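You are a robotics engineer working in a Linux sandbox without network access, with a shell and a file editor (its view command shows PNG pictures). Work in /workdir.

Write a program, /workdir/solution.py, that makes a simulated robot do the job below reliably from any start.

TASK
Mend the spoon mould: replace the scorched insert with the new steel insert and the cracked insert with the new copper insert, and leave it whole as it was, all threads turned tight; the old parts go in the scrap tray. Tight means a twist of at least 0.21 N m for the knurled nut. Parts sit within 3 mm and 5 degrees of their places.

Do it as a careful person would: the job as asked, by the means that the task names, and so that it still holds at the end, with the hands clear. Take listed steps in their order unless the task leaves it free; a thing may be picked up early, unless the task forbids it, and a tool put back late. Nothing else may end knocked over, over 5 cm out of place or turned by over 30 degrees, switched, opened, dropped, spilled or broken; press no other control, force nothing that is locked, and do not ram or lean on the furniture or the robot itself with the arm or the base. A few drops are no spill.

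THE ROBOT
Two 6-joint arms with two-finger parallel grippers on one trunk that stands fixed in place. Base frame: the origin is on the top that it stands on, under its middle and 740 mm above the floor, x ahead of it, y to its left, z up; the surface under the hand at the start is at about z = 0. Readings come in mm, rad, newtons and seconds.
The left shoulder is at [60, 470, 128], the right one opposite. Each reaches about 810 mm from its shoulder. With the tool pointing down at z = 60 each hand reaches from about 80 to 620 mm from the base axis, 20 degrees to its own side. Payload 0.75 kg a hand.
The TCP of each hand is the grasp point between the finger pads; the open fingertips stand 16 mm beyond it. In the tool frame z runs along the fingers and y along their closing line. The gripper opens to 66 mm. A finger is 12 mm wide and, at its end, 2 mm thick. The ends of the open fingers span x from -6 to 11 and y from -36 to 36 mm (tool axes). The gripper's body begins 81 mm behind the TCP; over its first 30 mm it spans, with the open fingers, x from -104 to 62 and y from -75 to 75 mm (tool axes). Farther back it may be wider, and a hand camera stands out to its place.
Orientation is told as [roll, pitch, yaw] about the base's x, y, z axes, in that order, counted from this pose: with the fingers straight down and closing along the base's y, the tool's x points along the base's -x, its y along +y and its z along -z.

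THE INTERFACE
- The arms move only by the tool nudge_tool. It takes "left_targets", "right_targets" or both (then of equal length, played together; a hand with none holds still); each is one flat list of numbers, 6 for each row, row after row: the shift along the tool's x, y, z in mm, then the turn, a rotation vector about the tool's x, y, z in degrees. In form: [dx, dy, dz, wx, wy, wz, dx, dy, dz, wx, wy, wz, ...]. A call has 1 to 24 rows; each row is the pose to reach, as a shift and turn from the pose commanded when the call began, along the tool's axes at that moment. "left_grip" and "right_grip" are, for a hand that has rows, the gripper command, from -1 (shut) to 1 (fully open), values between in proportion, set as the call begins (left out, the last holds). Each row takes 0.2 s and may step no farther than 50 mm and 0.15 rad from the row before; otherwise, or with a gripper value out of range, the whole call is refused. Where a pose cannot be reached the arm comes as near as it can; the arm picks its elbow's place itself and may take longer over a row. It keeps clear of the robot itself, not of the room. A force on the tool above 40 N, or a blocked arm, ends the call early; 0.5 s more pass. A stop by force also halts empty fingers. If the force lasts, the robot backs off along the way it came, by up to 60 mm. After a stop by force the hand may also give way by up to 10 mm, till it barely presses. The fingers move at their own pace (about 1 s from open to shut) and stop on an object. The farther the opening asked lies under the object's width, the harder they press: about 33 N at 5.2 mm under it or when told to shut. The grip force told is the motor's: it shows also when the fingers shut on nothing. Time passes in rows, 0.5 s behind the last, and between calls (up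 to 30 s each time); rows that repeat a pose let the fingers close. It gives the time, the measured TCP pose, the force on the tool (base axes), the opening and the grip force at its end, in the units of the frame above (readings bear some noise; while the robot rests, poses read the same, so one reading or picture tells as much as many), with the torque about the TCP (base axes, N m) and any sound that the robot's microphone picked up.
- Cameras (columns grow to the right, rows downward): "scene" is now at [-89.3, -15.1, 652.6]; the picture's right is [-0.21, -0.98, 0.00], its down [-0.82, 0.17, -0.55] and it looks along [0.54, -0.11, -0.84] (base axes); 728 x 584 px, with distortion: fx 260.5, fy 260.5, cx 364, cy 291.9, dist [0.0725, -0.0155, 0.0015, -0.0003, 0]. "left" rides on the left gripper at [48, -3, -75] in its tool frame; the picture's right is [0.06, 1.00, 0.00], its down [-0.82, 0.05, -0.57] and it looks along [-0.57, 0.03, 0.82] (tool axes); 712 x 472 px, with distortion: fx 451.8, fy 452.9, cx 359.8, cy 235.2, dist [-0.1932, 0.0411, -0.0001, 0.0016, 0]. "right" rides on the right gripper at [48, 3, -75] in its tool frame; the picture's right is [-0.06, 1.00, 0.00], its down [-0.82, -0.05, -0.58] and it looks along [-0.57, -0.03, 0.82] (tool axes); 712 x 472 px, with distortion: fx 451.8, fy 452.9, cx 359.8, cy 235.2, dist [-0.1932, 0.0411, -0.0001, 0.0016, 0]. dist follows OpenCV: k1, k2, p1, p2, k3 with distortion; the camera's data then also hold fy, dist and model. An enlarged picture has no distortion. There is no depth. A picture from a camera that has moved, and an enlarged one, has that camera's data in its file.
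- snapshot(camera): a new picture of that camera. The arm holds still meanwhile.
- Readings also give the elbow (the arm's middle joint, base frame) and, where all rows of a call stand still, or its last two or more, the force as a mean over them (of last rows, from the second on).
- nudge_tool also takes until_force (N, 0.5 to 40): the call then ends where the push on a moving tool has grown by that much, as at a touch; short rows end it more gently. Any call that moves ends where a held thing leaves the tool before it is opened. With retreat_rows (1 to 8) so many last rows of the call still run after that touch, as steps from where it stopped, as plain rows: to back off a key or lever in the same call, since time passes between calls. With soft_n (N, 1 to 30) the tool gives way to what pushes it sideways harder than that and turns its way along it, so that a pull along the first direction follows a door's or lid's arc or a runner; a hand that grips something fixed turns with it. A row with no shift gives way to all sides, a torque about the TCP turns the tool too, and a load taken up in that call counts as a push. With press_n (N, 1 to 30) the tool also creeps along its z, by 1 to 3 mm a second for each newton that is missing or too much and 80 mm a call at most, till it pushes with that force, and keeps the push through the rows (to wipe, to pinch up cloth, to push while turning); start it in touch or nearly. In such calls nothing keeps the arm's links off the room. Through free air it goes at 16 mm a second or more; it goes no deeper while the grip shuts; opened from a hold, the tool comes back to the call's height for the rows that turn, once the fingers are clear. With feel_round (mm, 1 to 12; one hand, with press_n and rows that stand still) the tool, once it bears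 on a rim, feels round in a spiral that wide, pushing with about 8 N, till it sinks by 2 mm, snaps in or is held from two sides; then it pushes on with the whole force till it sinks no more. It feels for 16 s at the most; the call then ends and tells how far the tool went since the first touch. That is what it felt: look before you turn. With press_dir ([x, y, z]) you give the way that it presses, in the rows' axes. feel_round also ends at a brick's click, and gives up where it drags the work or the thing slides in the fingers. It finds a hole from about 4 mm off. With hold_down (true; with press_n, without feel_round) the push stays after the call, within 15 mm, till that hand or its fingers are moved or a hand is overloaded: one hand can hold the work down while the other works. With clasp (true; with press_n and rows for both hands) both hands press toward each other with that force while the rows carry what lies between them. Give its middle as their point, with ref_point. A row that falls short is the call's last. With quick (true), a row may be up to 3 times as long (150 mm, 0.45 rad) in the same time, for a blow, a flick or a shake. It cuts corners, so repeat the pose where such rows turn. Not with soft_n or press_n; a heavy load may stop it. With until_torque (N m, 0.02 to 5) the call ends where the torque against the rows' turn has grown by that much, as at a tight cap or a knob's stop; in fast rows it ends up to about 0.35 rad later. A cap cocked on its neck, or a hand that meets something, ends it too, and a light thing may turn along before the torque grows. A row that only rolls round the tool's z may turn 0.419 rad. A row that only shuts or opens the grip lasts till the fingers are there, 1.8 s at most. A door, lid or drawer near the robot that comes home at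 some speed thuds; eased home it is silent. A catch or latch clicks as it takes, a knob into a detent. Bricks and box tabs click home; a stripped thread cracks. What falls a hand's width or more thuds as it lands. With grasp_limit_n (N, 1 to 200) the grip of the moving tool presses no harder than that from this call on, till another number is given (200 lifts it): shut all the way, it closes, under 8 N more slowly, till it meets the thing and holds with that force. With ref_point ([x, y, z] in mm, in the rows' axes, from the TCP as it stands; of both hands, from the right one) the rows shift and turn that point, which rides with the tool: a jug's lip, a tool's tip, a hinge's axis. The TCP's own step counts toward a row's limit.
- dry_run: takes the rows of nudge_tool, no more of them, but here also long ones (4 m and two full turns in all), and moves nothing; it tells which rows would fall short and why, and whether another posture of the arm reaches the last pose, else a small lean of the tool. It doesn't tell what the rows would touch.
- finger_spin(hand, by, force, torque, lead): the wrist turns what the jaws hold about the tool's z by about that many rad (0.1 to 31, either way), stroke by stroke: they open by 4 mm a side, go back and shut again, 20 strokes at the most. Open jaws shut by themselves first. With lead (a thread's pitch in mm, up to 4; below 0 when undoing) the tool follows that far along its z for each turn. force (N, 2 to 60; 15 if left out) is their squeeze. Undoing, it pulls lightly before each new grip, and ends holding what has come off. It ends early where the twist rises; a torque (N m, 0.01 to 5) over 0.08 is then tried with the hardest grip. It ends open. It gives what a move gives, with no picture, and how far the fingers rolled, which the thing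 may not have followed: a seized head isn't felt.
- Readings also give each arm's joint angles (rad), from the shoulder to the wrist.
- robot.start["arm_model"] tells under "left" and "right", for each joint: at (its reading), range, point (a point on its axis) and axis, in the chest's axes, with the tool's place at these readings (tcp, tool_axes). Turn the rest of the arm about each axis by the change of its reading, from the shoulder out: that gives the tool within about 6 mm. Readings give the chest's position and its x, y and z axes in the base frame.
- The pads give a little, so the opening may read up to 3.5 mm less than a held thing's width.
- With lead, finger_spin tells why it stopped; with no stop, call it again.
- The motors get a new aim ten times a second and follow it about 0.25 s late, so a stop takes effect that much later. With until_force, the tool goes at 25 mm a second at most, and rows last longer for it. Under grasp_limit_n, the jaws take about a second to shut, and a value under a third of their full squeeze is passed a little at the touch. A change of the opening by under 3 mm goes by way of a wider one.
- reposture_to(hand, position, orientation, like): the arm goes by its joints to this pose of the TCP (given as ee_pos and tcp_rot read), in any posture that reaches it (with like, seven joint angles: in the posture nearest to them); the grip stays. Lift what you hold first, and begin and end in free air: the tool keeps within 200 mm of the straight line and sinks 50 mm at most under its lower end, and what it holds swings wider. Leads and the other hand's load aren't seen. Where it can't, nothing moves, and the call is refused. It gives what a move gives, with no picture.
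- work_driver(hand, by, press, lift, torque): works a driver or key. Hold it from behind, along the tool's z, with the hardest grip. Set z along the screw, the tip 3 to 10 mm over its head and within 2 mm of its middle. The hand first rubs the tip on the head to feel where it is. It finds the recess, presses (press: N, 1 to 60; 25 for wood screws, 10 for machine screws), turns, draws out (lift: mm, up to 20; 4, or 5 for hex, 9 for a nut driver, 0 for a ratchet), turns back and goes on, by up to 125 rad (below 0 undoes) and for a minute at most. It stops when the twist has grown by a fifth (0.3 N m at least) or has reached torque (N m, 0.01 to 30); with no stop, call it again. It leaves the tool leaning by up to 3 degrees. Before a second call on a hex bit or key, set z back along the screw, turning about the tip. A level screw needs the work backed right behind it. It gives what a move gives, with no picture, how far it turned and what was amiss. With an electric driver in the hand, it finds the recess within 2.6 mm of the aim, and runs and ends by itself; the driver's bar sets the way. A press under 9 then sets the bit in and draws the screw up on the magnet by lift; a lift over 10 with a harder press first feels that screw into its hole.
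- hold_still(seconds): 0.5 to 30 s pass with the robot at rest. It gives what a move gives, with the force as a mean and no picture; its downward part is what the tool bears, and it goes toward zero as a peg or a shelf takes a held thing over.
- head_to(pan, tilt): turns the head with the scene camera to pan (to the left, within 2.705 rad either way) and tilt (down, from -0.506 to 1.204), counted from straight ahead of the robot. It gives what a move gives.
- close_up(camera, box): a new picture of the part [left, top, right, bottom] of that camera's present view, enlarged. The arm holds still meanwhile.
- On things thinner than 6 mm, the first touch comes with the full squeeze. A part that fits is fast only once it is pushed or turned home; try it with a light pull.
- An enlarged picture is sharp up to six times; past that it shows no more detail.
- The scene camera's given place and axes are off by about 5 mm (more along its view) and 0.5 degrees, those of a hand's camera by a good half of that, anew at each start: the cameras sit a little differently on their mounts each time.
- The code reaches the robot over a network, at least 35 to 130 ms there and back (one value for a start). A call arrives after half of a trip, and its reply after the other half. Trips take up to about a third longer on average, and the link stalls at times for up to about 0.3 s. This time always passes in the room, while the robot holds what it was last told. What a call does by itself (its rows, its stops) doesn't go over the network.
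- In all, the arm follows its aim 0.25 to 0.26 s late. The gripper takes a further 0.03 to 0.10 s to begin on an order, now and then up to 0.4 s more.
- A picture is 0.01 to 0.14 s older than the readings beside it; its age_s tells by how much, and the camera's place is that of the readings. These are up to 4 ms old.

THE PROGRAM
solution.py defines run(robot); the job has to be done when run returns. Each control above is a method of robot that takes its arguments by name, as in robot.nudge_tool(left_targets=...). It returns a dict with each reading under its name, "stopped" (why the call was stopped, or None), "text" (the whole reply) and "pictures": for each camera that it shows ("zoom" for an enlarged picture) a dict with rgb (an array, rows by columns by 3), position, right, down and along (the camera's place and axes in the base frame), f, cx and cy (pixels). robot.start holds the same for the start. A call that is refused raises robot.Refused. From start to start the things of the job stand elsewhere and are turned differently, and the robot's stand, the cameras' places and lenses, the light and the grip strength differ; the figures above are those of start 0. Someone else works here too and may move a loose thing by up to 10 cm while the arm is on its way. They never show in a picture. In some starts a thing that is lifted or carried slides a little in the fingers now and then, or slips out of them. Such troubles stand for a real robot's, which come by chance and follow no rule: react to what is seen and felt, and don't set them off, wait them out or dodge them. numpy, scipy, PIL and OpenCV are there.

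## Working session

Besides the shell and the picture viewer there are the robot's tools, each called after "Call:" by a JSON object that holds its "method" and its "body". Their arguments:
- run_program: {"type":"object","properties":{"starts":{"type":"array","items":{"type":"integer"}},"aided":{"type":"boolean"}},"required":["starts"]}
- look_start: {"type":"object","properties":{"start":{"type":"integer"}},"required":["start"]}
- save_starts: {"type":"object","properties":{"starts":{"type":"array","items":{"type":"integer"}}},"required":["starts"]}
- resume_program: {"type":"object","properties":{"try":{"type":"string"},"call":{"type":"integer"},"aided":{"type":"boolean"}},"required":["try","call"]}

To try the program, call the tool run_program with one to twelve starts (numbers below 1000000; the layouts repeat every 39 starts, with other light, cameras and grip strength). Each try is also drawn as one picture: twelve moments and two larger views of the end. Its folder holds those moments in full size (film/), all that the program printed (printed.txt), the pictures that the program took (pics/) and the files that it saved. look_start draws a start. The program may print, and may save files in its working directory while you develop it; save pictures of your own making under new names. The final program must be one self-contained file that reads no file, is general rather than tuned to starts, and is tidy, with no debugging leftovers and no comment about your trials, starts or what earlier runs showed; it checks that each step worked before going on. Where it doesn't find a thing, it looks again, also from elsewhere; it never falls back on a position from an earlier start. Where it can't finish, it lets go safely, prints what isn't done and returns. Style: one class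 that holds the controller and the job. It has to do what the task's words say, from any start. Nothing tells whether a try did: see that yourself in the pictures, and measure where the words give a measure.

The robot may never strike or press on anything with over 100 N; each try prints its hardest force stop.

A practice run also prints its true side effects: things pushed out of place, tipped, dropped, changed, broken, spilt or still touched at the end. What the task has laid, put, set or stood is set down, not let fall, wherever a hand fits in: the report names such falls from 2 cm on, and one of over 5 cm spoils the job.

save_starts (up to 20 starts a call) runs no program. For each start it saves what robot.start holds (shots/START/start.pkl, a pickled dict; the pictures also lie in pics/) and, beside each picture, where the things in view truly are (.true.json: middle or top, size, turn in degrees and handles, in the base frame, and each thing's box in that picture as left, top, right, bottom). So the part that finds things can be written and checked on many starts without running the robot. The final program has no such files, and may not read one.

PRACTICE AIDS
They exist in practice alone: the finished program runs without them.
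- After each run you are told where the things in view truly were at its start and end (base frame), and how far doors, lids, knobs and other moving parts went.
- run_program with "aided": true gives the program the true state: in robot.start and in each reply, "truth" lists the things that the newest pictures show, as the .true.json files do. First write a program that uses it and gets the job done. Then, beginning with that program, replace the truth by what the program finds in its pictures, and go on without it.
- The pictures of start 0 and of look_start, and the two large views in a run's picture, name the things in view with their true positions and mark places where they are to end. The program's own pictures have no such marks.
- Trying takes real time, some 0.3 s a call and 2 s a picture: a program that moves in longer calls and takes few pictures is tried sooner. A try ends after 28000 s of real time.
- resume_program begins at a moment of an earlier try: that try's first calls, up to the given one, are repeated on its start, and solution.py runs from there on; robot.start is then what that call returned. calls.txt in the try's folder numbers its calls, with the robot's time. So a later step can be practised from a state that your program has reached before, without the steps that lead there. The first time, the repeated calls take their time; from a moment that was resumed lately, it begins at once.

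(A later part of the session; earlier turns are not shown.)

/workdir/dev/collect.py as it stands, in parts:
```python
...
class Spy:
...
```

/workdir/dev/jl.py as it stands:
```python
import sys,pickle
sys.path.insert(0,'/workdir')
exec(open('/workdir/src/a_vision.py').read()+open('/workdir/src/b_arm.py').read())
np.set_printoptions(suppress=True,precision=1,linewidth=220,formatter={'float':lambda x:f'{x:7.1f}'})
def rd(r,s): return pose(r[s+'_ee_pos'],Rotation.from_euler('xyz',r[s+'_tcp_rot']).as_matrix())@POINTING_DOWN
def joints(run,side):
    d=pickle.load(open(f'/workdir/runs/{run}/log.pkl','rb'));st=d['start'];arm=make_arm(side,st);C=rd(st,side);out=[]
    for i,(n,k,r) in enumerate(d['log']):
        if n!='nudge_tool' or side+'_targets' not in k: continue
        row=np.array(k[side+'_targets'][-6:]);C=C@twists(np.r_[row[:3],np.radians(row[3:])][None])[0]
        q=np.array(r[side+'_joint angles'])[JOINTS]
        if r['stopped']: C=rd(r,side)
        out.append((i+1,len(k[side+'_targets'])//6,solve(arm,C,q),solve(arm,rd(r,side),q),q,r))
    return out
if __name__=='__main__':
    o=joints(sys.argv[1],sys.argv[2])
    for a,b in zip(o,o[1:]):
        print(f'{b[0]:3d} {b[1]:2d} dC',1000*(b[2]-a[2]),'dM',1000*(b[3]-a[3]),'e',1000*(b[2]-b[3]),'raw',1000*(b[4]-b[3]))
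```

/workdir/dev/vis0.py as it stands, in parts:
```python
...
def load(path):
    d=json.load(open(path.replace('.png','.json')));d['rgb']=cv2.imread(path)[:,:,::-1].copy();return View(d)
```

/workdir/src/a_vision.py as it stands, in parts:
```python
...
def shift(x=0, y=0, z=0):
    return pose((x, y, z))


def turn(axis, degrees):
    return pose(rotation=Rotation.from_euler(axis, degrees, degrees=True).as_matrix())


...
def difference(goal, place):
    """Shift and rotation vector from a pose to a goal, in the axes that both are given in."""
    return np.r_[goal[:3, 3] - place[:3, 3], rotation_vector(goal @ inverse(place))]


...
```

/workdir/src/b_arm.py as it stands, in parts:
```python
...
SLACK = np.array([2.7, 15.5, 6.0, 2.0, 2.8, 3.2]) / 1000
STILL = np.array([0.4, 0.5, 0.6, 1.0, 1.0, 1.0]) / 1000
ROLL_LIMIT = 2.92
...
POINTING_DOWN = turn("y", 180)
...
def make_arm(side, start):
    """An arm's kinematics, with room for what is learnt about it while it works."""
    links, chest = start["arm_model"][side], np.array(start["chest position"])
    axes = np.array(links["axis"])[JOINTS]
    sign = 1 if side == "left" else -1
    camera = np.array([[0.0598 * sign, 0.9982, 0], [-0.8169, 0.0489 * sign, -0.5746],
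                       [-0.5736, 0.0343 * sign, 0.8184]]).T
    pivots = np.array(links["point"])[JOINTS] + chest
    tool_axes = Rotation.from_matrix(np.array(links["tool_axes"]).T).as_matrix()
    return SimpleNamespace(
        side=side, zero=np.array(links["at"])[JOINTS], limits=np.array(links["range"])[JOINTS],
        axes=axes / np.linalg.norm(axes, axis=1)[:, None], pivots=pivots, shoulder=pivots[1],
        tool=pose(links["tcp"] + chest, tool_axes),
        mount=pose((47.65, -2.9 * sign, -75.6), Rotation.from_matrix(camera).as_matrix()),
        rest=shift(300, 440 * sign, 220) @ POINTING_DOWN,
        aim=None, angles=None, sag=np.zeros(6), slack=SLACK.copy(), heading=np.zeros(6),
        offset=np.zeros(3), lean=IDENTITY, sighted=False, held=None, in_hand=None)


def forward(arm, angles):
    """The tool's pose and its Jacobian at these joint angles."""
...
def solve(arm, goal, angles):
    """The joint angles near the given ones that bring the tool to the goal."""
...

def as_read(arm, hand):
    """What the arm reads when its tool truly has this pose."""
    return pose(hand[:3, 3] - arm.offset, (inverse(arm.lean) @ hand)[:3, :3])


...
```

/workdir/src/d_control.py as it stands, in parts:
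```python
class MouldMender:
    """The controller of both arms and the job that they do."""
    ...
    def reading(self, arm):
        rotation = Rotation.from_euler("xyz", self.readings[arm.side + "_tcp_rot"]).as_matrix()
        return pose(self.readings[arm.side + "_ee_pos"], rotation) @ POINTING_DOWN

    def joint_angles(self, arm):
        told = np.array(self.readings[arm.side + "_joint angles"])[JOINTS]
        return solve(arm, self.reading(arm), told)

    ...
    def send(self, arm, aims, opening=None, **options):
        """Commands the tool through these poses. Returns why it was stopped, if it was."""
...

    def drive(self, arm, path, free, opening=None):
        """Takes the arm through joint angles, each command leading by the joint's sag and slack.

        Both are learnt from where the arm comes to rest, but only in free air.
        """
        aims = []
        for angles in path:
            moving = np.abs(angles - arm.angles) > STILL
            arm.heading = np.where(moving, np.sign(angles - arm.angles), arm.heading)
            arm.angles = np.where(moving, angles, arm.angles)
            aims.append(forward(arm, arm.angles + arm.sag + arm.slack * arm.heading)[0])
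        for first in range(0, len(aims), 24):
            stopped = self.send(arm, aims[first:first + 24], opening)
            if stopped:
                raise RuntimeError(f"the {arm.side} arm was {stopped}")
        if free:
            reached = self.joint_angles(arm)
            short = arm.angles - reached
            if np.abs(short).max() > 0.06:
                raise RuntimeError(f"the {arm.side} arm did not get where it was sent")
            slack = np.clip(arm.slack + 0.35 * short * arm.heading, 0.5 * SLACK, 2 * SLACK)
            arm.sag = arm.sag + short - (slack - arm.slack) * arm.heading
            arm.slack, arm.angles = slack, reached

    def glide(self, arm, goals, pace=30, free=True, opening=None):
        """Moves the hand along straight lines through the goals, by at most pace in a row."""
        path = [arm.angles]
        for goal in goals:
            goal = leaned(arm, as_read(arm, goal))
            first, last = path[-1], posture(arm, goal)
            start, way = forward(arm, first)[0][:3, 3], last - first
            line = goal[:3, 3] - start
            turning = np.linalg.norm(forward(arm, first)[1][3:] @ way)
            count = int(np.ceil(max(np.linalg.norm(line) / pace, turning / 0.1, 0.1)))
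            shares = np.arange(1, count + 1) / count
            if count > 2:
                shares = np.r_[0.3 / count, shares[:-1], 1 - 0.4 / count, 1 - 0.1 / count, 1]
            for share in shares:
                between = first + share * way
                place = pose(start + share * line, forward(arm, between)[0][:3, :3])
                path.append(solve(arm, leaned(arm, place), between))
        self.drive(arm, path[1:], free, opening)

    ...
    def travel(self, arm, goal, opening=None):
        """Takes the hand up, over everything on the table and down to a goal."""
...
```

```bash
cd /workdir && python3 - <<'E'
import pickle
d=pickle.load(open('runs/011_start0/log.pkl','rb'))
for i,(n,k,r) in enumerate(d['log']):
    if n=='nudge_tool' and 10<i<32: print(i+1,r['clock'],r['left_ee_pos'],r['left_tcp_rot'],r['left_joint angles'],'|',r['right_ee_pos'],r['right_tcp_rot'],r['right_ft_torque'])
E
```

```text
13 12.7 [298.6, 439.4, 220.1] [0.0, -0.003, 0.0] [0.129, -0.393, 0.0, 1.991, 0.0, 1.541, 0.127] | [288.0, -34.8, 114.4] [-0.019, -0.019, -1.403] [-0.27, 0.06, -0.03]
14 13.5 [298.6, 439.4, 220.1] [0.0, -0.003, 0.0] [0.129, -0.393, 0.0, 1.991, 0.0, 1.541, 0.127] | [289.0, -35.8, 125.1] [0.002, -0.005, -1.395] [0.02, 0.08, 0.0]
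15 14.2 [298.6, 439.4, 220.2] [0.0, -0.003, 0.0] [0.129, -0.394, 0.0, 1.991, 0.0, 1.541, 0.127] | [290.6, -34.4, 128.7] [0.005, 0.01, -1.393] [0.15, -0.14, -0.02]
16 15.0 [298.6, 439.4, 220.3] [0.0, -0.003, 0.0] [0.129, -0.394, 0.0, 1.991, 0.0, 1.541, 0.127] | [289.2, -37.0, 125.8] [-0.002, 0.0, -1.399] [-0.11, 0.04, 0.01]
17 15.8 [298.6, 439.4, 220.3] [0.0, -0.003, 0.0] [0.129, -0.394, 0.0, 1.991, 0.0, 1.541, 0.127] | [289.0, -36.7, 126.8] [-0.003, -0.002, -1.399] [-0.23, 0.16, 0.05]
19 16.7 [298.6, 439.4, 220.4] [0.0, -0.005, 0.0] [0.129, -0.394, 0.0, 1.991, 0.0, 1.541, 0.127] | [288.2, -35.3, 126.8] [-0.002, 0.0, -1.399] [-0.16, 0.12, 0.02]
20 17.5 [298.6, 439.4, 220.4] [0.0, -0.005, 0.0] [0.127, -0.394, 0.0, 1.991, 0.0, 1.541, 0.127] | [288.6, -33.5, 125.2] [0.004, 0.005, -1.394] [-0.06, 0.16, -0.03]
21 18.2 [298.5, 439.4, 220.5] [0.0, -0.005, 0.0] [0.127, -0.394, 0.0, 1.991, 0.0, 1.541, 0.127] | [287.7, -34.5, 125.6] [0.002, -0.004, -1.393] [0.22, -0.13, 0.06]
22 19.0 [298.5, 439.4, 220.5] [0.0, -0.005, 0.0] [0.127, -0.394, 0.0, 1.991, 0.0, 1.541, 0.127] | [288.3, -34.1, 127.3] [0.005, 0.002, -1.394] [-0.26, 0.08, 0.04]
23 19.8 [298.5, 439.4, 220.6] [0.0, -0.005, 0.0] [0.127, -0.394, 0.0, 1.991, 0.0, 1.541, 0.127] | [288.3, -34.7, 126.2] [-0.002, 0.003, -1.398] [0.31, -0.08, 0.03]
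24 20.5 [298.5, 439.5, 220.6] [0.0, -0.005, 0.0] [0.127, -0.394, 0.0, 1.991, 0.0, 1.541, 0.127] | [290.7, -36.0, 125.4] [-0.002, 0.0, -1.403] [0.17, 0.01, 0.02]
25 21.3 [298.3, 439.4, 220.9] [0.0, -0.005, 0.0] [0.127, -0.396, 0.0, 1.991, 0.0, 1.541, 0.127] | [290.3, -36.9, 124.9] [-0.002, -0.007, -1.408] [0.27, -0.06, 0.04]
26 22.1 [298.3, 439.4, 220.9] [0.0, -0.005, 0.0] [0.127, -0.396, 0.0, 1.991, 0.0, 1.541, 0.127] | [290.0, -36.4, 126.9] [0.001, 0.0, -1.403] [-0.27, 0.05, -0.02]
27 22.8 [298.3, 439.4, 220.9] [0.0, -0.007, 0.0] [0.127, -0.396, 0.0, 1.991, 0.0, 1.541, 0.127] | [288.8, -35.7, 126.7] [-0.002, 0.002, -1.403] [0.05, -0.05, 0.02]
28 23.6 [298.3, 439.4, 221.0] [0.0, -0.007, 0.0] [0.127, -0.396, 0.0, 1.991, 0.0, 1.541, 0.127] | [289.2, -35.9, 125.8] [0.0, 0.0, -1.408] [-0.19, 0.2, 0.0]
29 28.2 [298.3, 439.4, 221.2] [0.0, -0.007, 0.0] [0.127, -0.396, 0.0, 1.991, 0.0, 1.541, 0.127] | [297.3, -439.3, 226.2] [0.012, -0.028, 0.002] [-0.03, -0.11, -0.05]
30 33.1 [298.2, 439.4, 221.4] [0.0, -0.008, 0.0] [0.127, -0.398, 0.0, 1.991, 0.0, 1.541, 0.127] | [328.5, -256.6, 145.1] [0.0, 0.007, 1.742] [-0.08, 0.06, 0.01]
32 34.3 [298.3, 439.4, 221.6] [0.0, -0.008, 0.0] [0.127, -0.398, 0.0, 1.991, 0.0, 1.541, 0.127] | [325.8, -236.7, 126.6] [-0.002, 0.0, 1.74] [-0.26, 0.14, 0.05]
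```

```bash
cd /workdir && sed -n '1,/^def run/p' dev/collect.py | head -n -1 > dev/spy.py && cat > dev/stair.py <<'E'
def run(robot):
    spy=Spy(robot); m=MouldMender(spy); arm=m.right
    try:
        m.travel(m.left,m.left.rest)
        m.travel(arm,shift(300,-140,135)@turn('z',90)@POINTING_DOWN)
        def jog(dq,n,rows=1):
            for i in range(n):
                q=solve(arm,arm.aim,arm.angles)+np.array(dq)/1000
                m.send(arm,[forward(arm,q)[0]]*rows)
        jog([0]*6,3)
        jog([0,0,0,0,0,1.5],12); jog([0,0,0,0,0,-1.5],12)
        jog([0,0,0,0,1.5,0],12); jog([0,0,0,0,-1.5,0],12)
        jog([1,0,0,0,0,0],10); jog([-1,0,0,0,0,0],10)
        jog([0,0,1.5,0,0,0],12); jog([0,0,-1.5,0,0,0],12)
        for rows in(1,5):
            for i in range(3):
                jog([6,0,10,6,8,8],1,rows); jog([0]*6,1); jog([-6,0,-10,-6,-8,-8],1,rows); jog([0]*6,1)
    finally:
        pickle.dump(dict(log=spy.log,start={a:b for a,b in robot.start.items() if a!='pictures'}),open('log.pkl','wb'))
E
cat src/a_vision.py src/b_arm.py src/d_control.py dev/spy.py dev/stair.py > solution.py && python3 -c "import solution"
```

```text
(no output)
```

Call:
{"method": "run_program", "body": {"starts": [0], "aided": true}}

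```text
start 0: the program ran to its end; ended at 103 s after 121 calls; force stops 0; side effects: none; picture: runs/012_start0/film.png
truly, at the start (base frame, mm): mould bolster middle [307.0, -136.0, 45.0], turned -80.0 degrees; steel insert middle [464.0, 137.0, 11.0], turned 76.0 degrees; copper insert middle [172.0, 106.0, 15.0], turned -114.0 degrees; retainer frame middle [307.0, -136.0, 43.0], turned -80.0 degrees; sprue plate middle [307.0, -136.0, 63.0], turned -80.0 degrees; knurled nut middle [290.0, -35.0, 75.0], turned -80.0 degrees; knurled nut middle [324.0, -237.0, 75.0], turned -80.0 degrees; mould scrap top [301.0, -399.0, 10.0], turned -89.0 degrees; scrap tray middle [301.0, -399.0, 21.0], turned -89.0 degrees; red spoon case middle [367.0, 350.0, 10.0], turned 178.0 degrees; yellow spoon case middle [488.0, 310.0, 10.0], turned -174.0 degrees; green spoon case middle [627.0, 410.0, 10.0], turned 172.0 degrees; blue t-shirt middle [331.0, -700.0, 22.0], its own corners (two of the hem, then the upper outer ends) [[491.0, -810.0, 40.0], [221.0, -801.0, 34.0], [174.0, -678.0, 20.0], [469.0, -654.0, 36.0]], the middle of its top edge [297.0, -576.0, 44.0], 23% lying open; laundry basket middle [335.0, -700.0, 25.0], turned -90.0 degrees; mould leaflet middle [509.0, -171.0, 133.0], turned -90.0 degrees; service board middle [298.0, -164.0, 3.0], turned -89.0 degrees
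truly, at the end (base frame, mm): mould bolster middle [307.0, -136.0, 45.0], turned -80.0 degrees; steel insert middle [464.0, 137.0, 11.0], turned 76.0 degrees; copper insert middle [172.0, 106.0, 15.0], turned -114.0 degrees; retainer frame middle [307.0, -136.0, 43.0], turned -80.0 degrees; sprue plate middle [307.0, -136.0, 63.0], turned -80.0 degrees; knurled nut middle [290.0, -35.0, 75.0], turned -80.0 degrees; knurled nut middle [324.0, -237.0, 75.0], turned -80.0 degrees; mould scrap top [301.0, -399.0, 10.0], turned -89.0 degrees; service board middle [298.0, -164.0, 3.0], turned -89.0 degrees; mould leaflet middle [509.0, -171.0, 133.0], turned -90.0 degrees; red spoon case middle [367.0, 350.0, 10.0], turned 178.0 degrees; scrap tray middle [301.0, -399.0, 21.0], turned -89.0 degrees; yellow spoon case middle [488.0, 310.0, 10.0], turned -174.0 degrees; green spoon case middle [627.0, 410.0, 10.0], turned 172.0 degrees
```

```bash
cd /workdir && python3 dev/jl.py $(ls runs | tail -1) right | cut -c1-175
```

```text
  3  1 dC [    0.0     0.0    -0.0     0.0     0.0     0.0] dM [   -0.3    -0.6     0.5     1.2    -1.5    -0.6] e [   -0.5     6.8   -15.6    11.9     5.2   -15.9] raw [    0
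  4  1 dC [   -0.0     0.0    -0.0     0.0    -0.0    -0.0] dM [    0.1     0.6    -1.2     0.0     0.6     0.1] e [   -0.6     6.2   -14.4    11.9     4.6   -16.0] raw [    0
  5  1 dC [    0.0     0.0    -0.0     0.0     0.0     0.0] dM [   -0.1     5.5    -8.2     0.4     5.4    -7.3] e [   -0.5     0.7    -6.2    11.5    -0.8    -8.7] raw [    0
  6  1 dC [    0.0     0.0    -0.0     0.0     0.0     1.5] dM [    0.1     0.6    -1.2     0.0     0.6     0.1] e [   -0.6     0.1    -5.0    11.5    -1.4    -7.3] raw [    0
  7  1 dC [   -0.0     0.0    -0.0    -0.0     0.0     1.5] dM [   -0.1     0.4    -0.9     0.0     0.5    -0.1] e [   -0.5    -0.3    -4.1    11.5    -1.9    -5.7] raw [    0
  8  1 dC [    0.0     0.0     0.0     0.0    -0.0     1.5] dM [    0.1     0.3    -0.4     0.0     0.1     0.1] e [   -0.7    -0.5    -3.8    11.5    -2.0    -4.4] raw [    0
  9  1 dC [   -0.0     0.0     0.0    -0.0    -0.0     1.5] dM [   -0.1     0.4    -0.9     0.0     0.5    -0.1] e [   -0.6    -0.9    -2.9    11.5    -2.5    -2.8] raw [    0
 10  1 dC [    0.0    -0.0     0.0    -0.0    -0.0     1.5] dM [    0.0     0.0     0.0     0.0     0.0     0.0] e [   -0.6    -0.9    -2.9    11.5    -2.5    -1.3] raw [    0
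 11  1 dC [    0.0     0.0     0.0     0.0     0.0     1.5] dM [   -0.1     0.4    -0.7     0.7    -4.2    -0.2] e [   -0.6    -1.3    -2.3    10.8     1.7     0.4] raw [    0
 12  1 dC [   -0.0     0.0    -0.0     0.0     0.0     1.5] dM [    1.0    -0.1     0.5    -3.6    -0.4    11.0] e [   -1.6    -1.3    -2.7    14.4     2.1    -9.0] raw [   -0
 13  1 dC [   -0.0    -0.0     0.0     0.0    -0.0     1.5] dM [    0.1     0.3    -0.4     0.0     0.1     0.1] e [   -1.7    -1.5    -2.3    14.4     2.0    -7.7] raw [   -0
 14  1 dC [   -0.0    -0.0     0.0    -0.0     0.0     1.5] dM [    0.7     1.3    -1.8    -1.2     2.2     1.0] e [   -2.4    -2.8    -0.5    15.6    -0.2    -7.2] raw [   -1
 15  1 dC [    0.0     0.0     0.0    -0.0    -0.0     1.5] dM [   -0.0     0.0     0.0     0.0     0.0    -0.0] e [   -2.4    -2.8    -0.5    15.6    -0.2    -5.7] raw [    0
 16  1 dC [   -0.0     0.0    -0.0     0.0     0.0     1.5] dM [    0.1     0.2    -0.6     0.0     0.4     0.1] e [   -2.6    -3.0     0.1    15.6    -0.6    -4.3] raw [    0
 17  1 dC [   -0.0    -0.0     0.0     0.0    -0.0     1.5] dM [    0.0     0.0     0.0     0.0     0.0     0.0] e [   -2.6    -3.0     0.1    15.6    -0.6    -2.8] raw [    0
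 18  1 dC [   -0.0     0.0    -0.0     0.0     0.0    -1.5] dM [   -0.3    -0.1     0.1     0.8     0.5    -0.6] e [   -2.2    -2.9    -0.0    14.8    -1.1    -3.8] raw [    0
 19  1 dC [   -0.0     0.0     0.0    -0.0    -0.0    -1.5] dM [   -0.0     0.1     0.2    -0.0    -0.3     0.0] e [   -2.2    -3.0    -0.3    14.8    -0.8    -5.3] raw [    0
 20  1 dC [   -0.0     0.0    -0.0    -0.0     0.0    -1.5] dM [   -0.0     0.1     0.2    -0.0    -0.3     0.0] e [   -2.2    -3.1    -0.5    14.8    -0.5    -6.8] raw [    0
 21  1 dC [   -0.0     0.0    -0.0    -0.0     0.0    -1.5] dM [    0.0     0.0     0.0     0.0     0.0     0.0] e [   -2.2    -3.1    -0.5    14.8    -0.5    -8.3] raw [    0
 22  1 dC [   -0.0     0.0     0.0    -0.0    -0.0    -1.5] dM [    0.1     0.3    -0.4     0.0     0.1     0.1] e [   -2.4    -3.4    -0.1    14.8    -0.6    -9.9] raw [    0
 23  1 dC [   -0.0     0.0    -0.0     0.0    -0.0    -1.5] dM [    0.2    -0.1     0.5     0.0    -0.4     0.2] e [   -2.6    -3.3    -0.6    14.8    -0.2   -11.6] raw [    0
 24  1 dC [   -0.0     0.0    -0.0    -0.0     0.0    -1.5] dM [    0.3     0.6    -0.5    -0.6     0.7     0.4] e [   -2.9    -3.9    -0.1    15.3    -1.0   -13.5] raw [    0
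 25  1 dC [    0.0    -0.0     0.0    -0.0    -0.0    -1.5] dM [   -0.3    -0.2    -0.0     5.1     0.0   -10.6] e [   -2.6    -3.6    -0.0    10.3    -1.0    -4.5] raw [    0
 26  1 dC [   -0.0     0.0    -0.0     0.0     0.0    -1.5] dM [    0.2    -0.1     0.5     0.0    -0.4     0.2] e [   -2.8    -3.5    -0.5    10.3    -0.6    -6.2] raw [    0
 27  1 dC [    0.0     0.0    -0.0    -0.0     0.0    -1.5] dM [   -0.1    -0.2     0.6    -0.0    -0.4    -0.1] e [   -2.6    -3.4    -1.1    10.3    -0.2    -7.5] raw [    0
 28  1 dC [   -0.0    -0.0     0.0     0.0     0.0    -1.5] dM [   -0.1    -0.3     0.4    -0.0    -0.1    -0.1] e [   -2.5    -3.1    -1.5    10.3    -0.1    -8.9] raw [    0
 29  1 dC [   -0.0     0.0     0.0    -0.0    -0.0    -1.5] dM [   -0.0     0.1     0.2    -0.0    -0.3     0.0] e [   -2.5    -3.2    -1.7    10.3     0.2   -10.4] raw [    0
 30  1 dC [    0.0     0.0    -0.0     0.0     1.5     0.0] dM [   -0.2     0.2    -0.3    -0.0     0.1    -0.2] e [   -2.3    -3.4    -1.4    10.3     1.6   -10.2] raw [    0
 31  1 dC [   -0.0     0.0    -0.0    -0.0     1.5    -0.0] dM [   -0.1    -0.2     0.6    -0.0    -0.4    -0.1] e [   -2.1    -3.2    -2.0    10.3     3.6   -10.1] raw [    1
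 32  1 dC [    0.0    -0.0     0.0     0.0     1.5     0.0] dM [   -0.2     0.5     0.7    -3.5     0.0    -2.3] e [   -2.0    -3.7    -2.7    13.8     5.0    -7.8] raw [    1
 33  1 dC [   -0.0     0.0     0.0    -0.0     1.5    -0.0] dM [    0.4     1.2    -1.7     1.0     6.1     2.1] e [   -2.3    -5.0    -1.0    12.8     0.4    -9.9] raw [    0
 34  1 dC [   -0.0    -0.0     0.0     0.0     1.5    -0.0] dM [    0.0     0.0     0.0     0.0     0.0     0.0] e [   -2.3    -5.0    -1.0    12.8     1.9    -9.9] raw [    0
 35  1 dC [    0.0     0.0    -0.0    -0.0     1.5     0.0] dM [   -0.1     0.4    -0.9     0.0     0.5    -0.1] e [   -2.3    -5.3    -0.1    12.8     2.9    -9.8] raw [    0
 36  1 dC [   -0.0    -0.0     0.0     0.0     1.5    -0.0] dM [    0.0     0.0     0.0     0.0     0.0     0.0] e [   -2.3    -5.3    -0.1    12.8     4.4    -9.8] raw [    0
 37  1 dC [   -0.0     0.0    -0.0     0.0     1.5    -0.0] dM [   -0.2    -1.4     2.1     0.1     4.3    -1.2] e [   -2.1    -3.9    -2.2    12.8     1.6    -8.7] raw [    1
 38  1 dC [    0.0    -0.0     0.0     0.0     1.5     0.0] dM [    0.2    -0.2     0.3     0.0    -0.1     0.2] e [   -2.3    -3.7    -2.5    12.8     3.2    -8.9] raw [   -1
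 39  1 dC [   -0.0    -0.0     0.0     0.0     1.5    -0.0] dM [   -0.0     0.1     0.2    -0.0    -0.3     0.0] e [   -2.3    -3.8    -2.7    12.8     5.0    -8.9] raw [   -1
 40  1 dC [    0.0     0.0     0.0     0.0     1.5    -0.0] dM [   -0.0    -0.0    -0.0    -0.0     0.0     0.0] e [   -2.3    -3.8    -2.7    12.8     6.5    -8.9] raw [   -1
 41  1 dC [    0.0    -0.0     0.0     0.0     1.5    -0.0] dM [   -0.2     0.2    -0.2     1.2     6.9    -0.4] e [   -2.1    -4.0    -2.5    11.6     1.1    -8.4] raw [   -1
 42  1 dC [    0.0    -0.0     0.0     0.0    -1.5     0.0] dM [    0.0    -0.1    -0.2     0.0     0.3    -0.0] e [   -2.1    -3.9    -2.3    11.6    -0.8    -8.4] raw [   -1
 43  1 dC [   -0.0     0.0    -0.0     0.0    -1.5    -0.0] dM [    0.1     0.3    -0.4     0.0     0.1     0.1] e [   -2.3    -4.2    -1.9    11.6    -2.4    -8.6] raw [   -1
 44  1 dC [   -0.0     0.0    -0.0     0.0    -1.5    -0.0] dM [   -0.2     0.2    -0.3    -0.0     0.1    -0.2] e [   -2.1    -4.4    -1.7    11.6    -3.9    -8.4] raw [   -0
 45  1 dC [   -0.0    -0.0     0.0     0.0    -1.5    -0.0] dM [   -0.1    -0.7     1.0     0.4    -2.5    -0.2] e [   -2.0    -3.7    -2.6    11.2    -3.0    -8.2] raw [   -0
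 46  1 dC [    0.0     0.0    -0.0     0.0    -1.5     0.0] dM [   -0.1     0.4    -0.6    -0.0     0.2    -0.1] e [   -1.9    -4.1    -2.0    11.2    -4.7    -8.1] raw [   -0
 47  1 dC [   -0.0    -0.0     0.0     0.0    -1.5    -0.0] dM [    0.1     0.3    -0.1     0.0    -0.2     0.1] e [   -2.1    -4.5    -1.8    11.2    -6.0    -8.3] raw [    1
 48  1 dC [    0.0     0.0    -0.0     0.0    -1.5     0.0] dM [    0.0    -0.1    -0.2     0.0     0.3    -0.0] e [   -2.1    -4.4    -1.6    11.2    -7.8    -8.3] raw [    1
 49  1 dC [   -0.0     0.0    -0.0    -0.0    -1.5    -0.0] dM [   -0.4    -0.3    -0.4     0.9    -7.3     0.4] e [   -1.7    -4.1    -1.2    10.3    -2.0    -8.6] raw [    1
 50  1 dC [   -0.0    -0.0     0.0    -0.0    -1.5    -0.0] dM [    0.5     0.5    -0.0    -0.8    -1.1     0.7] e [   -2.2    -4.6    -1.1    11.2    -2.4    -9.3] raw [    0
 51  1 dC [   -0.0     0.0    -0.0    -0.0    -1.5    -0.0] dM [    0.0     0.0    -0.0     0.0     0.0     0.0] e [   -2.2    -4.6    -1.1    11.2    -3.9    -9.3] raw [    0
 52  1 dC [    0.0     0.0    -0.0    -0.0    -1.5     0.0] dM [   -0.0     0.1     0.2    -0.0    -0.3     0.0] e [   -2.2    -4.7    -1.4    11.2    -5.1    -9.3] raw [    0
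 53  1 dC [   -0.0     0.0     0.0    -0.0    -1.5    -0.0] dM [    0.0     0.0     0.0     0.0     0.0     0.0] e [   -2.2    -4.7    -1.4    11.2    -6.6    -9.3] raw [    0
 54  1 dC [    1.0     0.0    -0.0     0.0    -0.0     0.0] dM [    0.1     0.3    -0.4     0.0     0.1     0.1] e [   -1.3    -5.0    -1.0    11.2    -6.7    -9.5] raw [    0
 55  1 dC [    1.0     0.0    -0.0    -0.0     0.0     0.0] dM [    0.0     0.0     0.0     0.0     0.0     0.0] e [   -0.3    -5.0    -1.0    11.2    -6.7    -9.5] raw [    0
 56  1 dC [    1.0    -0.0     0.0     0.0    -0.0     0.0] dM [    0.2     0.2    -0.4    -0.0     0.1    -1.8] e [    0.5    -5.2    -0.6    11.2    -6.8    -7.6] raw [    0
 57  1 dC [    1.0     0.0    -0.0    -0.0     0.0    -0.0] dM [    0.1     0.3    -0.4     0.0     0.1     0.1] e [    1.4    -5.5    -0.3    11.2    -6.9    -7.8] raw [    0
 58  1 dC [    1.0    -0.0     0.0    -0.0    -0.0     0.0] dM [    2.2     0.7    -1.0    -0.3    -1.1    -1.7] e [    0.2    -6.1     0.7    11.5    -5.8    -6.0] raw [   -0
 59  1 dC [    1.0     0.0    -0.0     0.0     0.0    -0.0] dM [   -0.1    -0.7     1.0     0.6    -1.1    -0.2] e [    1.3    -5.4    -0.3    10.9    -4.7    -5.8] raw [   -0
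 60  1 dC [    1.0    -0.0     0.0     0.0     0.0     0.0] dM [    2.0    -0.4     1.7    -0.0    -1.2     0.0] e [    0.2    -5.0    -2.0    10.9    -3.5    -5.8] raw [    1
 61  1 dC [    1.0    -0.0    -0.0    -0.0     0.0     0.0] dM [    0.3     0.1    -0.1     0.0     0.0     0.3] e [    0.9    -5.1    -1.9    10.9    -3.5    -6.2] raw [    1
 62  1 dC [    1.0    -0.0     0.0     0.0    -0.0     0.0] dM [    0.1     0.3    -0.1    -0.0    -0.2    -0.8] e [    1.8    -5.4    -1.7    10.9    -3.3    -5.3] raw [    0
 63  1 dC [    1.0    -0.0     0.0    -0.0    -0.0     0.0] dM [    0.1     0.3    -0.4     0.0     0.1     0.1] e [    2.6    -5.7    -1.3    10.9    -3.4    -5.5] raw [    0
 64  1 dC [   -1.0     0.0    -0.0    -0.0     0.0    -0.0] dM [    0.2    -0.2     0.3     0.0    -0.1     0.2] e [    1.4    -5.5    -1.6    10.9    -3.4    -5.7] raw [    0
 65  1 dC [   -1.0    -0.0     0.0     0.0    -0.0     0.0] dM [    0.1     0.3    -0.4     0.0     0.1     0.1] e [    0.3    -5.7    -1.2    10.9    -3.5    -5.8] raw [    0
 66  1 dC [   -1.0     0.0    -0.0     0.0     0.0     0.0] dM [    0.0     0.0     0.0     0.0     0.0     0.0] e [   -0.7    -5.7    -1.2    10.9    -3.5    -5.8] raw [    0
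 67  1 dC [   -1.0    -0.0     0.0    -0.0    -0.0     0.0] dM [   -0.2     0.2    -0.3    -0.0     0.1    -0.2] e [   -1.5    -5.9    -1.0    10.9    -3.5    -5.6] raw [    0
 68  1 dC [   -1.0     0.0     0.0    -0.0    -0.0    -0.0] dM [    0.9    -0.5     0.7    -1.7    -1.4     1.3] e [   -3.5    -5.4    -1.7    12.5    -2.2    -6.9] raw [   -0
 69  1 dC [   -1.0     0.0    -0.0    -0.0     0.0     0.0] dM [   -0.2     0.1    -0.5    -0.0     0.4    -0.2] e [   -4.3    -5.5    -1.2    12.5    -2.6    -6.7] raw [   -0
 70  1 dC [   -1.0    -0.0     0.0     0.0    -0.0     0.0] dM [    0.6     0.8    -2.1     0.0     1.4     0.5] e [   -5.8    -6.3     1.0    12.5    -3.9    -7.3] raw [   -0
 71  1 dC [   -1.0     0.0    -0.0     0.0     0.0     0.0] dM [   -0.3    -0.1     0.1    -0.0    -0.0    -0.3] e [   -6.5    -6.2     0.9    12.5    -3.9    -7.0] raw [   -0
 72  1 dC [   -1.0    -0.0     0.0    -0.0    -0.0     0.0] dM [   -0.2     0.2    -0.3    -0.0     0.1    -0.2] e [   -7.3    -6.4     1.1    12.5    -4.0    -6.8] raw [   -0
 73  1 dC [   -1.0     0.0     0.0    -0.0     0.0     0.0] dM [   -0.1     0.5    -0.4     0.0    -0.1     1.9] e [   -8.2    -7.0     1.5    12.5    -3.9    -8.7] raw [   -0
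 74  1 dC [    0.0     0.0     1.5     0.0     0.0    -0.0] dM [   -0.7     0.4    -0.2     0.8     0.4     0.1] e [   -7.5    -7.4     3.3    11.7    -4.3    -8.7] raw [    0
 75  1 dC [    0.0    -0.0     1.5     0.0    -0.0     0.0] dM [   -1.0    -0.3     1.8    -0.5    -4.3    -0.8] e [   -6.5    -7.0     2.9    12.2     0.0    -7.9] raw [   -0
 76  1 dC [    0.0    -0.0     1.5     0.0    -0.0     0.0] dM [   -0.7     0.5     0.0    -0.6     0.3     1.4] e [   -5.8    -7.5     4.4    12.7    -0.3    -9.3] raw [   -1
 77  1 dC [   -0.0     0.0     1.5     0.0     0.0    -0.0] dM [   -2.1     0.2     0.5     1.5     4.1    -2.4] e [   -3.7    -7.7     5.5    11.2    -4.4    -6.9] raw [   -0
 78  1 dC [   -0.0    -0.0     1.5    -0.0     0.0    -0.0] dM [   -0.5    -0.2     0.7    -0.0    -0.5    -0.5] e [   -3.2    -7.5     6.3    11.2    -4.0    -6.4] raw [   -0
 79  1 dC [   -0.0     0.0     1.5     0.0     0.0     0.0] dM [   -0.3     0.1     0.5     0.8    -0.1    -0.5] e [   -2.9    -7.6     7.2    10.4    -3.9    -5.9] raw [    0
 80  1 dC [    0.0     0.0     1.5     0.0    -0.0     0.0] dM [   -0.6    -0.1     3.7    -0.6    -2.7    -0.4] e [   -2.3    -7.4     5.1    11.0    -1.2    -5.5] raw [    0
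 81  1 dC [    0.0     0.0     1.5    -0.0     0.0    -0.0] dM [    0.4     0.5     2.5    -0.1     0.6     0.5] e [   -2.7    -7.9     4.1    11.2    -1.8    -6.0] raw [    0
 82  1 dC [   -0.0    -0.0     1.5    -0.0     0.0    -0.0] dM [   -0.5     0.3     2.0     1.1    -0.3    -0.7] e [   -2.2    -8.2     3.6    10.1    -1.5    -5.3] raw [    0
 83  1 dC [   -0.0    -0.0     1.5    -0.0     0.0     0.0] dM [    0.8    -0.7     1.3    -4.5    -1.4     2.0] e [   -3.0    -7.6     3.7    14.7    -0.1    -7.2] raw [    0
 84  1 dC [    0.0    -0.0     1.5    -0.0    -0.0    -0.0] dM [    0.2     0.4     0.1     0.4     2.2    -1.9] e [   -3.2    -8.0     5.1    14.3    -2.3    -5.3] raw [   -0
 85  1 dC [    0.0     0.0     1.5     0.0     0.0     0.0] dM [    0.1    -0.3     0.8     0.0    -0.5     0.1] e [   -3.3    -7.7     5.8    14.3    -1.8    -5.4] raw [   -0
 86  1 dC [    0.0     0.0    -1.5     0.0     0.0     0.0] dM [   -0.1    -0.2     0.6    -0.0    -0.4    -0.1] e [   -3.1    -7.5     3.7    14.3    -1.4    -5.2] raw [    0
 87  1 dC [   -0.0    -0.0    -1.5    -0.0    -0.0    -0.0] dM [    0.4    -0.4     0.5    -0.6     0.6     0.6] e [   -3.5    -7.1     1.7    14.9    -2.0    -5.8] raw [   -0
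 88  1 dC [    0.0     0.0    -1.5    -0.0    -0.0     0.0] dM [   -1.4     0.3    -0.0     1.6     0.9    -1.8] e [   -2.1    -7.4     0.2    13.2    -2.9    -4.0] raw [    1
 89  1 dC [   -0.0     0.0    -1.5    -0.0     0.0    -0.0] dM [   -0.1     0.4    -0.6    -0.0     0.2    -0.1] e [   -2.1    -7.8    -0.7    13.2    -3.1    -3.9] raw [    1
 90  1 dC [    0.0     0.0    -1.5     0.0     0.0     0.0] dM [    0.0    -0.1    -0.2     0.0     0.3    -0.0] e [   -2.1    -7.7    -2.0    13.2    -3.4    -3.9] raw [    1
 91  1 dC [   -0.0     0.0    -1.5     0.0    -0.0    -0.0] dM [    0.6     0.6    -0.9    -1.0    -1.7     0.9] e [   -2.7    -8.3    -2.6    14.3    -1.7    -4.8] raw [    0
 92  1 dC [    0.0     0.0    -1.5     0.0     0.0     0.0] dM [    0.9    -0.5     0.7    -1.6    -1.4     1.3] e [   -3.6    -7.8    -4.8    15.9    -0.4    -6.1] raw [   -0
 93  1 dC [    0.0    -0.0    -1.5     0.0    -0.0     0.0] dM [   -0.1     0.3    -0.8     0.0     0.5    -0.1] e [   -3.5    -8.2    -5.5    15.9    -0.9    -6.1] raw [   -0
 94  1 dC [    0.0     0.0    -1.5     0.0    -0.0     0.0] dM [   -1.2    -0.9    -2.0     2.4    -0.4    -1.9] e [   -2.3    -7.3    -5.0    13.5    -0.4    -4.2] raw [    0
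 95  1 dC [    0.0    -0.0    -1.5    -0.0     0.0     0.0] dM [    0.9    -0.2    -0.4    -1.7    -0.6     1.3] e [   -3.2    -7.1    -6.2    15.2     0.1    -5.5] raw [   -0
 96  1 dC [   -0.0     0.0    -1.5     0.0    -0.0    -0.0] dM [   -0.1     0.4    -0.8     0.0     0.5    -0.1] e [   -3.1    -7.4    -6.8    15.2    -0.4    -5.4] raw [   -0
 97  1 dC [   -0.0    -0.0    -1.5     0.0    -0.0    -0.0] dM [   -0.5     0.7    -1.4     0.9     1.3     1.3] e [   -2.7    -8.2    -6.9    14.3    -1.6    -6.7] raw [    0
 98  1 dC [    6.0     0.0    10.0     6.0     8.0     8.0] dM [    3.9     0.0    -0.7     4.5     3.7     9.7] e [   -0.5    -8.2     3.8    15.8     2.6    -8.5] raw [    1
 99  1 dC [    0.0    -0.0     0.0    -0.0    -0.0     0.0] dM [    0.3     0.2     0.1     0.5     2.5     0.2] e [   -0.9    -8.4     3.7    15.3     0.2    -8.7] raw [    1
100  1 dC [   -6.0     0.0   -10.0    -6.0    -8.0    -8.0] dM [   -3.1    -0.1    -2.7    -0.5    -2.3   -12.0] e [   -3.8    -8.3    -3.6     9.8    -5.5    -4.6] raw [    0
101  1 dC [    0.0    -0.0     0.0    -0.0     0.0     0.0] dM [    0.3     0.3    -1.2    -0.8     0.3     0.5] e [   -4.1    -8.6    -2.4    10.6    -5.8    -5.1] raw [    0
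102  1 dC [    6.0    -0.0    10.0     6.0     8.0     8.0] dM [    1.6     0.3     0.9     2.8     0.6    10.0] e [    0.3    -8.9     6.6    13.8     1.6    -7.1] raw [    0
103  1 dC [   -0.0     0.0    -0.0    -0.0     0.0    -0.0] dM [    1.7    -0.8     1.1     0.0    -0.3     1.7] e [   -1.4    -8.2     5.5    13.7     2.0    -8.7] raw [   -1
104  1 dC [   -6.0    -0.0   -10.0    -6.0    -8.0    -8.0] dM [   -0.8    -0.0    -0.0    -5.5    -4.9    -6.4] e [   -6.6    -8.1    -4.4    13.2    -1.1   -10.3] raw [   -0
105  1 dC [   -0.0    -0.0     0.0    -0.0    -0.0    -0.0] dM [   -0.4     0.3    -0.7    -0.0     0.5    -0.4] e [   -6.2    -8.4    -3.7    13.2    -1.6    -9.9] raw [   -2
106  1 dC [    6.0     0.0    10.0     6.0     8.0     8.0] dM [   -0.9     0.2     2.9     4.4     1.2    -2.0] e [    0.8    -8.6     3.4    14.8     5.2     0.1] raw [    0
107  1 dC [   -0.0    -0.0     0.0     0.0     0.0    -0.0] dM [    1.2    -0.6     1.7    -1.3     2.9     8.6] e [   -0.5    -8.0     1.7    16.2     2.3    -8.5] raw [   -0
108  1 dC [   -6.0    -0.0   -10.0    -6.0    -8.0    -8.0] dM [   -3.0     0.2    -4.5     0.9     2.6   -12.3] e [   -3.5    -8.2    -3.7     9.3    -8.3    -4.2] raw [   -0
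109  1 dC [    0.0     0.0    -0.0    -0.0     0.0     0.0] dM [   -1.0    -0.5    -0.4     0.4    -1.3    -1.1] e [   -2.4    -7.7    -3.4     8.9    -6.9    -3.1] raw [    0
110  5 dC [    6.0    -0.0    10.0     6.0     8.0     8.0] dM [    3.1    -0.0     0.7    -0.1     1.5    10.1] e [    0.5    -7.7     5.9    15.0    -0.5    -5.2] raw [   -1
111  1 dC [    0.0     0.0    -0.0    -0.0     0.0     0.0] dM [   -0.7     0.5     0.0     1.7     0.7    -1.1] e [    1.2    -8.2     5.9    13.4    -1.1    -4.1] raw [   -0
112  5 dC [   -6.0    -0.0   -10.0    -6.0    -8.0    -8.0] dM [   -0.1     0.3     0.2    -5.7    -6.8    -3.7] e [   -4.6    -8.5    -4.3    13.0    -2.3    -8.3] raw [   -0
113  1 dC [    0.0    -0.0    -0.0    -0.0     0.0     0.0] dM [   -0.2     0.2    -0.3    -0.0     0.1    -0.2] e [   -4.4    -8.7    -4.0    13.0    -2.4    -8.1] raw [   -0
114  5 dC [    6.0     0.0    10.0     6.0     8.0     8.0] dM [    2.4    -1.7     6.0     4.0     0.9     6.4] e [   -0.8    -7.0    -0.0    15.0     4.7    -6.5] raw [   -0
115  1 dC [    0.0     0.0    -0.0     0.0     0.0     0.0] dM [    0.2    -0.1     0.5     0.0    -0.4     0.2] e [   -1.0    -6.9    -0.5    15.0     5.1    -6.7] raw [   -0
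116  5 dC [   -6.0     0.0   -10.0    -6.0    -8.0    -8.0] dM [   -1.7     2.3    -3.6    -3.8     1.2    -2.7] e [   -5.3    -9.1    -6.9    12.8    -4.1   -12.0] raw [    0
117  1 dC [    0.0    -0.0     0.0     0.0    -0.0     0.0] dM [    0.7    -0.5    -0.0    -1.7    -0.7     1.1] e [   -6.1    -8.7    -6.9    14.5    -3.4   -13.2] raw [    0
118  5 dC [    6.0    -0.0    10.0     6.0     8.0     8.0] dM [    1.8     0.2     2.4     8.3    -1.8    -0.3] e [   -1.9    -8.9     0.7    12.2     6.4    -4.9] raw [    0
119  1 dC [    0.0    -0.0     0.0     0.0     0.0     0.0] dM [    0.6     0.7    -0.6    -1.2     1.6     1.9] e [   -2.5    -9.6     1.3    13.3     4.9    -6.8] raw [   -0
120  5 dC [   -6.0    -0.0   -10.0    -6.0    -8.0    -8.0] dM [   -1.1    -1.2     0.7    -3.8     0.4    -0.1] e [   -7.4    -8.4    -9.4    11.1    -3.5   -14.6] raw [    0
121  1 dC [   -0.0     0.0     0.0    -0.0    -0.0    -0.0] dM [   -0.1     0.3    -1.1     0.0     0.8    -0.1] e [   -7.3    -8.6    -8.4    11.1    -4.3   -14.6] raw [    0
```

```bash
cd /workdir && python3 - <<'E'
s=open('src/d_control.py').read()
a=s.index('    def drive('); b=s.index('    def glide(')
s=s[:a]+'''    def drive(self, arm, path, free, opening=None):
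        """Takes the arm through joint angles, each command leading by the joint's sag and slack.

        Both are learnt from where the arm comes to rest, but only in free air.
        """
        aims, heading = [], np.zeros(6)
        for angles in path:
            moving = np.abs(angles - arm.angles) > STILL
            heading = np.where(moving, np.sign(angles - arm.angles), heading)
            arm.angles = np.where(moving, angles, arm.angles)
            aims.append(forward(arm, arm.angles + arm.sag + arm.slack * heading)[0])
        for first in range(0, len(aims), 24):
            stopped = self.send(arm, aims[first:first + 24], opening)
            if stopped:
                raise RuntimeError(f"the {arm.side} arm was {stopped}")
        if free:
            reached = self.joint_angles(arm)
            short = arm.angles - reached
            if np.abs(short).max() > 0.06:
                raise RuntimeError(f"the {arm.side} arm did not get where it was sent")
            short -= 0.5 * np.clip(short, -2 * SCATTER, 2 * SCATTER)
            slack = np.clip(arm.slack + 0.35 * short * heading, 0.5 * SLACK, 2 * SLACK)
            arm.sag = arm.sag + short - (slack - arm.slack) * heading
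            arm.slack, arm.angles = slack, reached

'''+s[b:]
open('src/d_control.py','w').write(s)
s=open('src/b_arm.py').read()
s=s.replace("STILL = np.array([0.4, 0.5, 0.6, 1.0, 1.0, 1.0]) / 1000","SCATTER = np.array([1.2, 2.0, 2.0, 2.5, 3.0, 4.0]) / 1000\nSTILL = 0.0003")
s=s.replace(" heading=np.zeros(6),","")
s=s.replace("def as_read(",'''def best_step(slopes, miss):
    """The step of joints that promises the least miss, given that any joint that moves scatters."""
    options = []
    for choice in range(1, 64):
        chosen = (choice >> np.arange(6)) % 2 > 0
        step = np.zeros(6)
        step[chosen] = np.linalg.lstsq(slopes[:, chosen], miss, rcond=0.01)[0]
        cost = ((miss - slopes @ step) ** 2).sum() + 0.5 * ((slopes * SCATTER * chosen) ** 2).sum()
        options.append((cost, choice, step))
    return min(options)[2]


def as_read(''')
open('src/b_arm.py','w').write(s)
E
cat > dev/stair.py <<'E'
def run(robot):
    spy=Spy(robot); m=MouldMender(spy); arm=m.right; rng=np.random.default_rng(1)
    W=np.array([1,1,.3,35,35,100])
    def settle(goal,back):
        out=[]
        for i in range(12):
            miss=difference(goal@shift(z=20),m.reading(arm)@shift(z=20))*W; out.append(round(float(np.linalg.norm(miss)),2))
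            if out[-1]<0.45: break
            place,J=forward(arm,arm.angles); J[:3]+=np.cross(J[3:].T,20*place[:3,2]).T
            step=best_step(J*W[:,None],miss); out.append(''.join(str(j) for j in range(6) if step[j]))
            q=arm.angles+step
            if back:
                run_up=np.sign(step)*np.minimum(back*SCATTER/0.002,0.012)
                m.drive(arm,[q-run_up,q-run_up,q,q] if (np.abs(step)<np.abs(run_up)).any() else [q,q],True)
            else: m.drive(arm,[q,q],True)
        print(back,len(out)//2,' '.join(map(str,out)))
    try:
        m.travel(m.left,m.left.rest)
        for c in((300,-140,135),(290,-30,135)):
            G=shift(*c)@turn('z',90)@POINTING_DOWN
            m.travel(arm,G)
            for back in(0,.01):
                for i in range(7): settle(shift(*rng.normal(size=3)*[1.2,1.2,.5])@G@turn('z',rng.normal()*.5),back)
                print(arm.sag*1000,arm.slack*1000)
    finally:
        pickle.dump(dict(log=spy.log,start={a:b for a,b in robot.start.items() if a!='pictures'}),open('log.pkl','wb'))
E
cat src/a_vision.py src/b_arm.py src/d_control.py dev/spy.py dev/stair.py > solution.py && python3 -c "import solution"
```

```text
(no output)
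```

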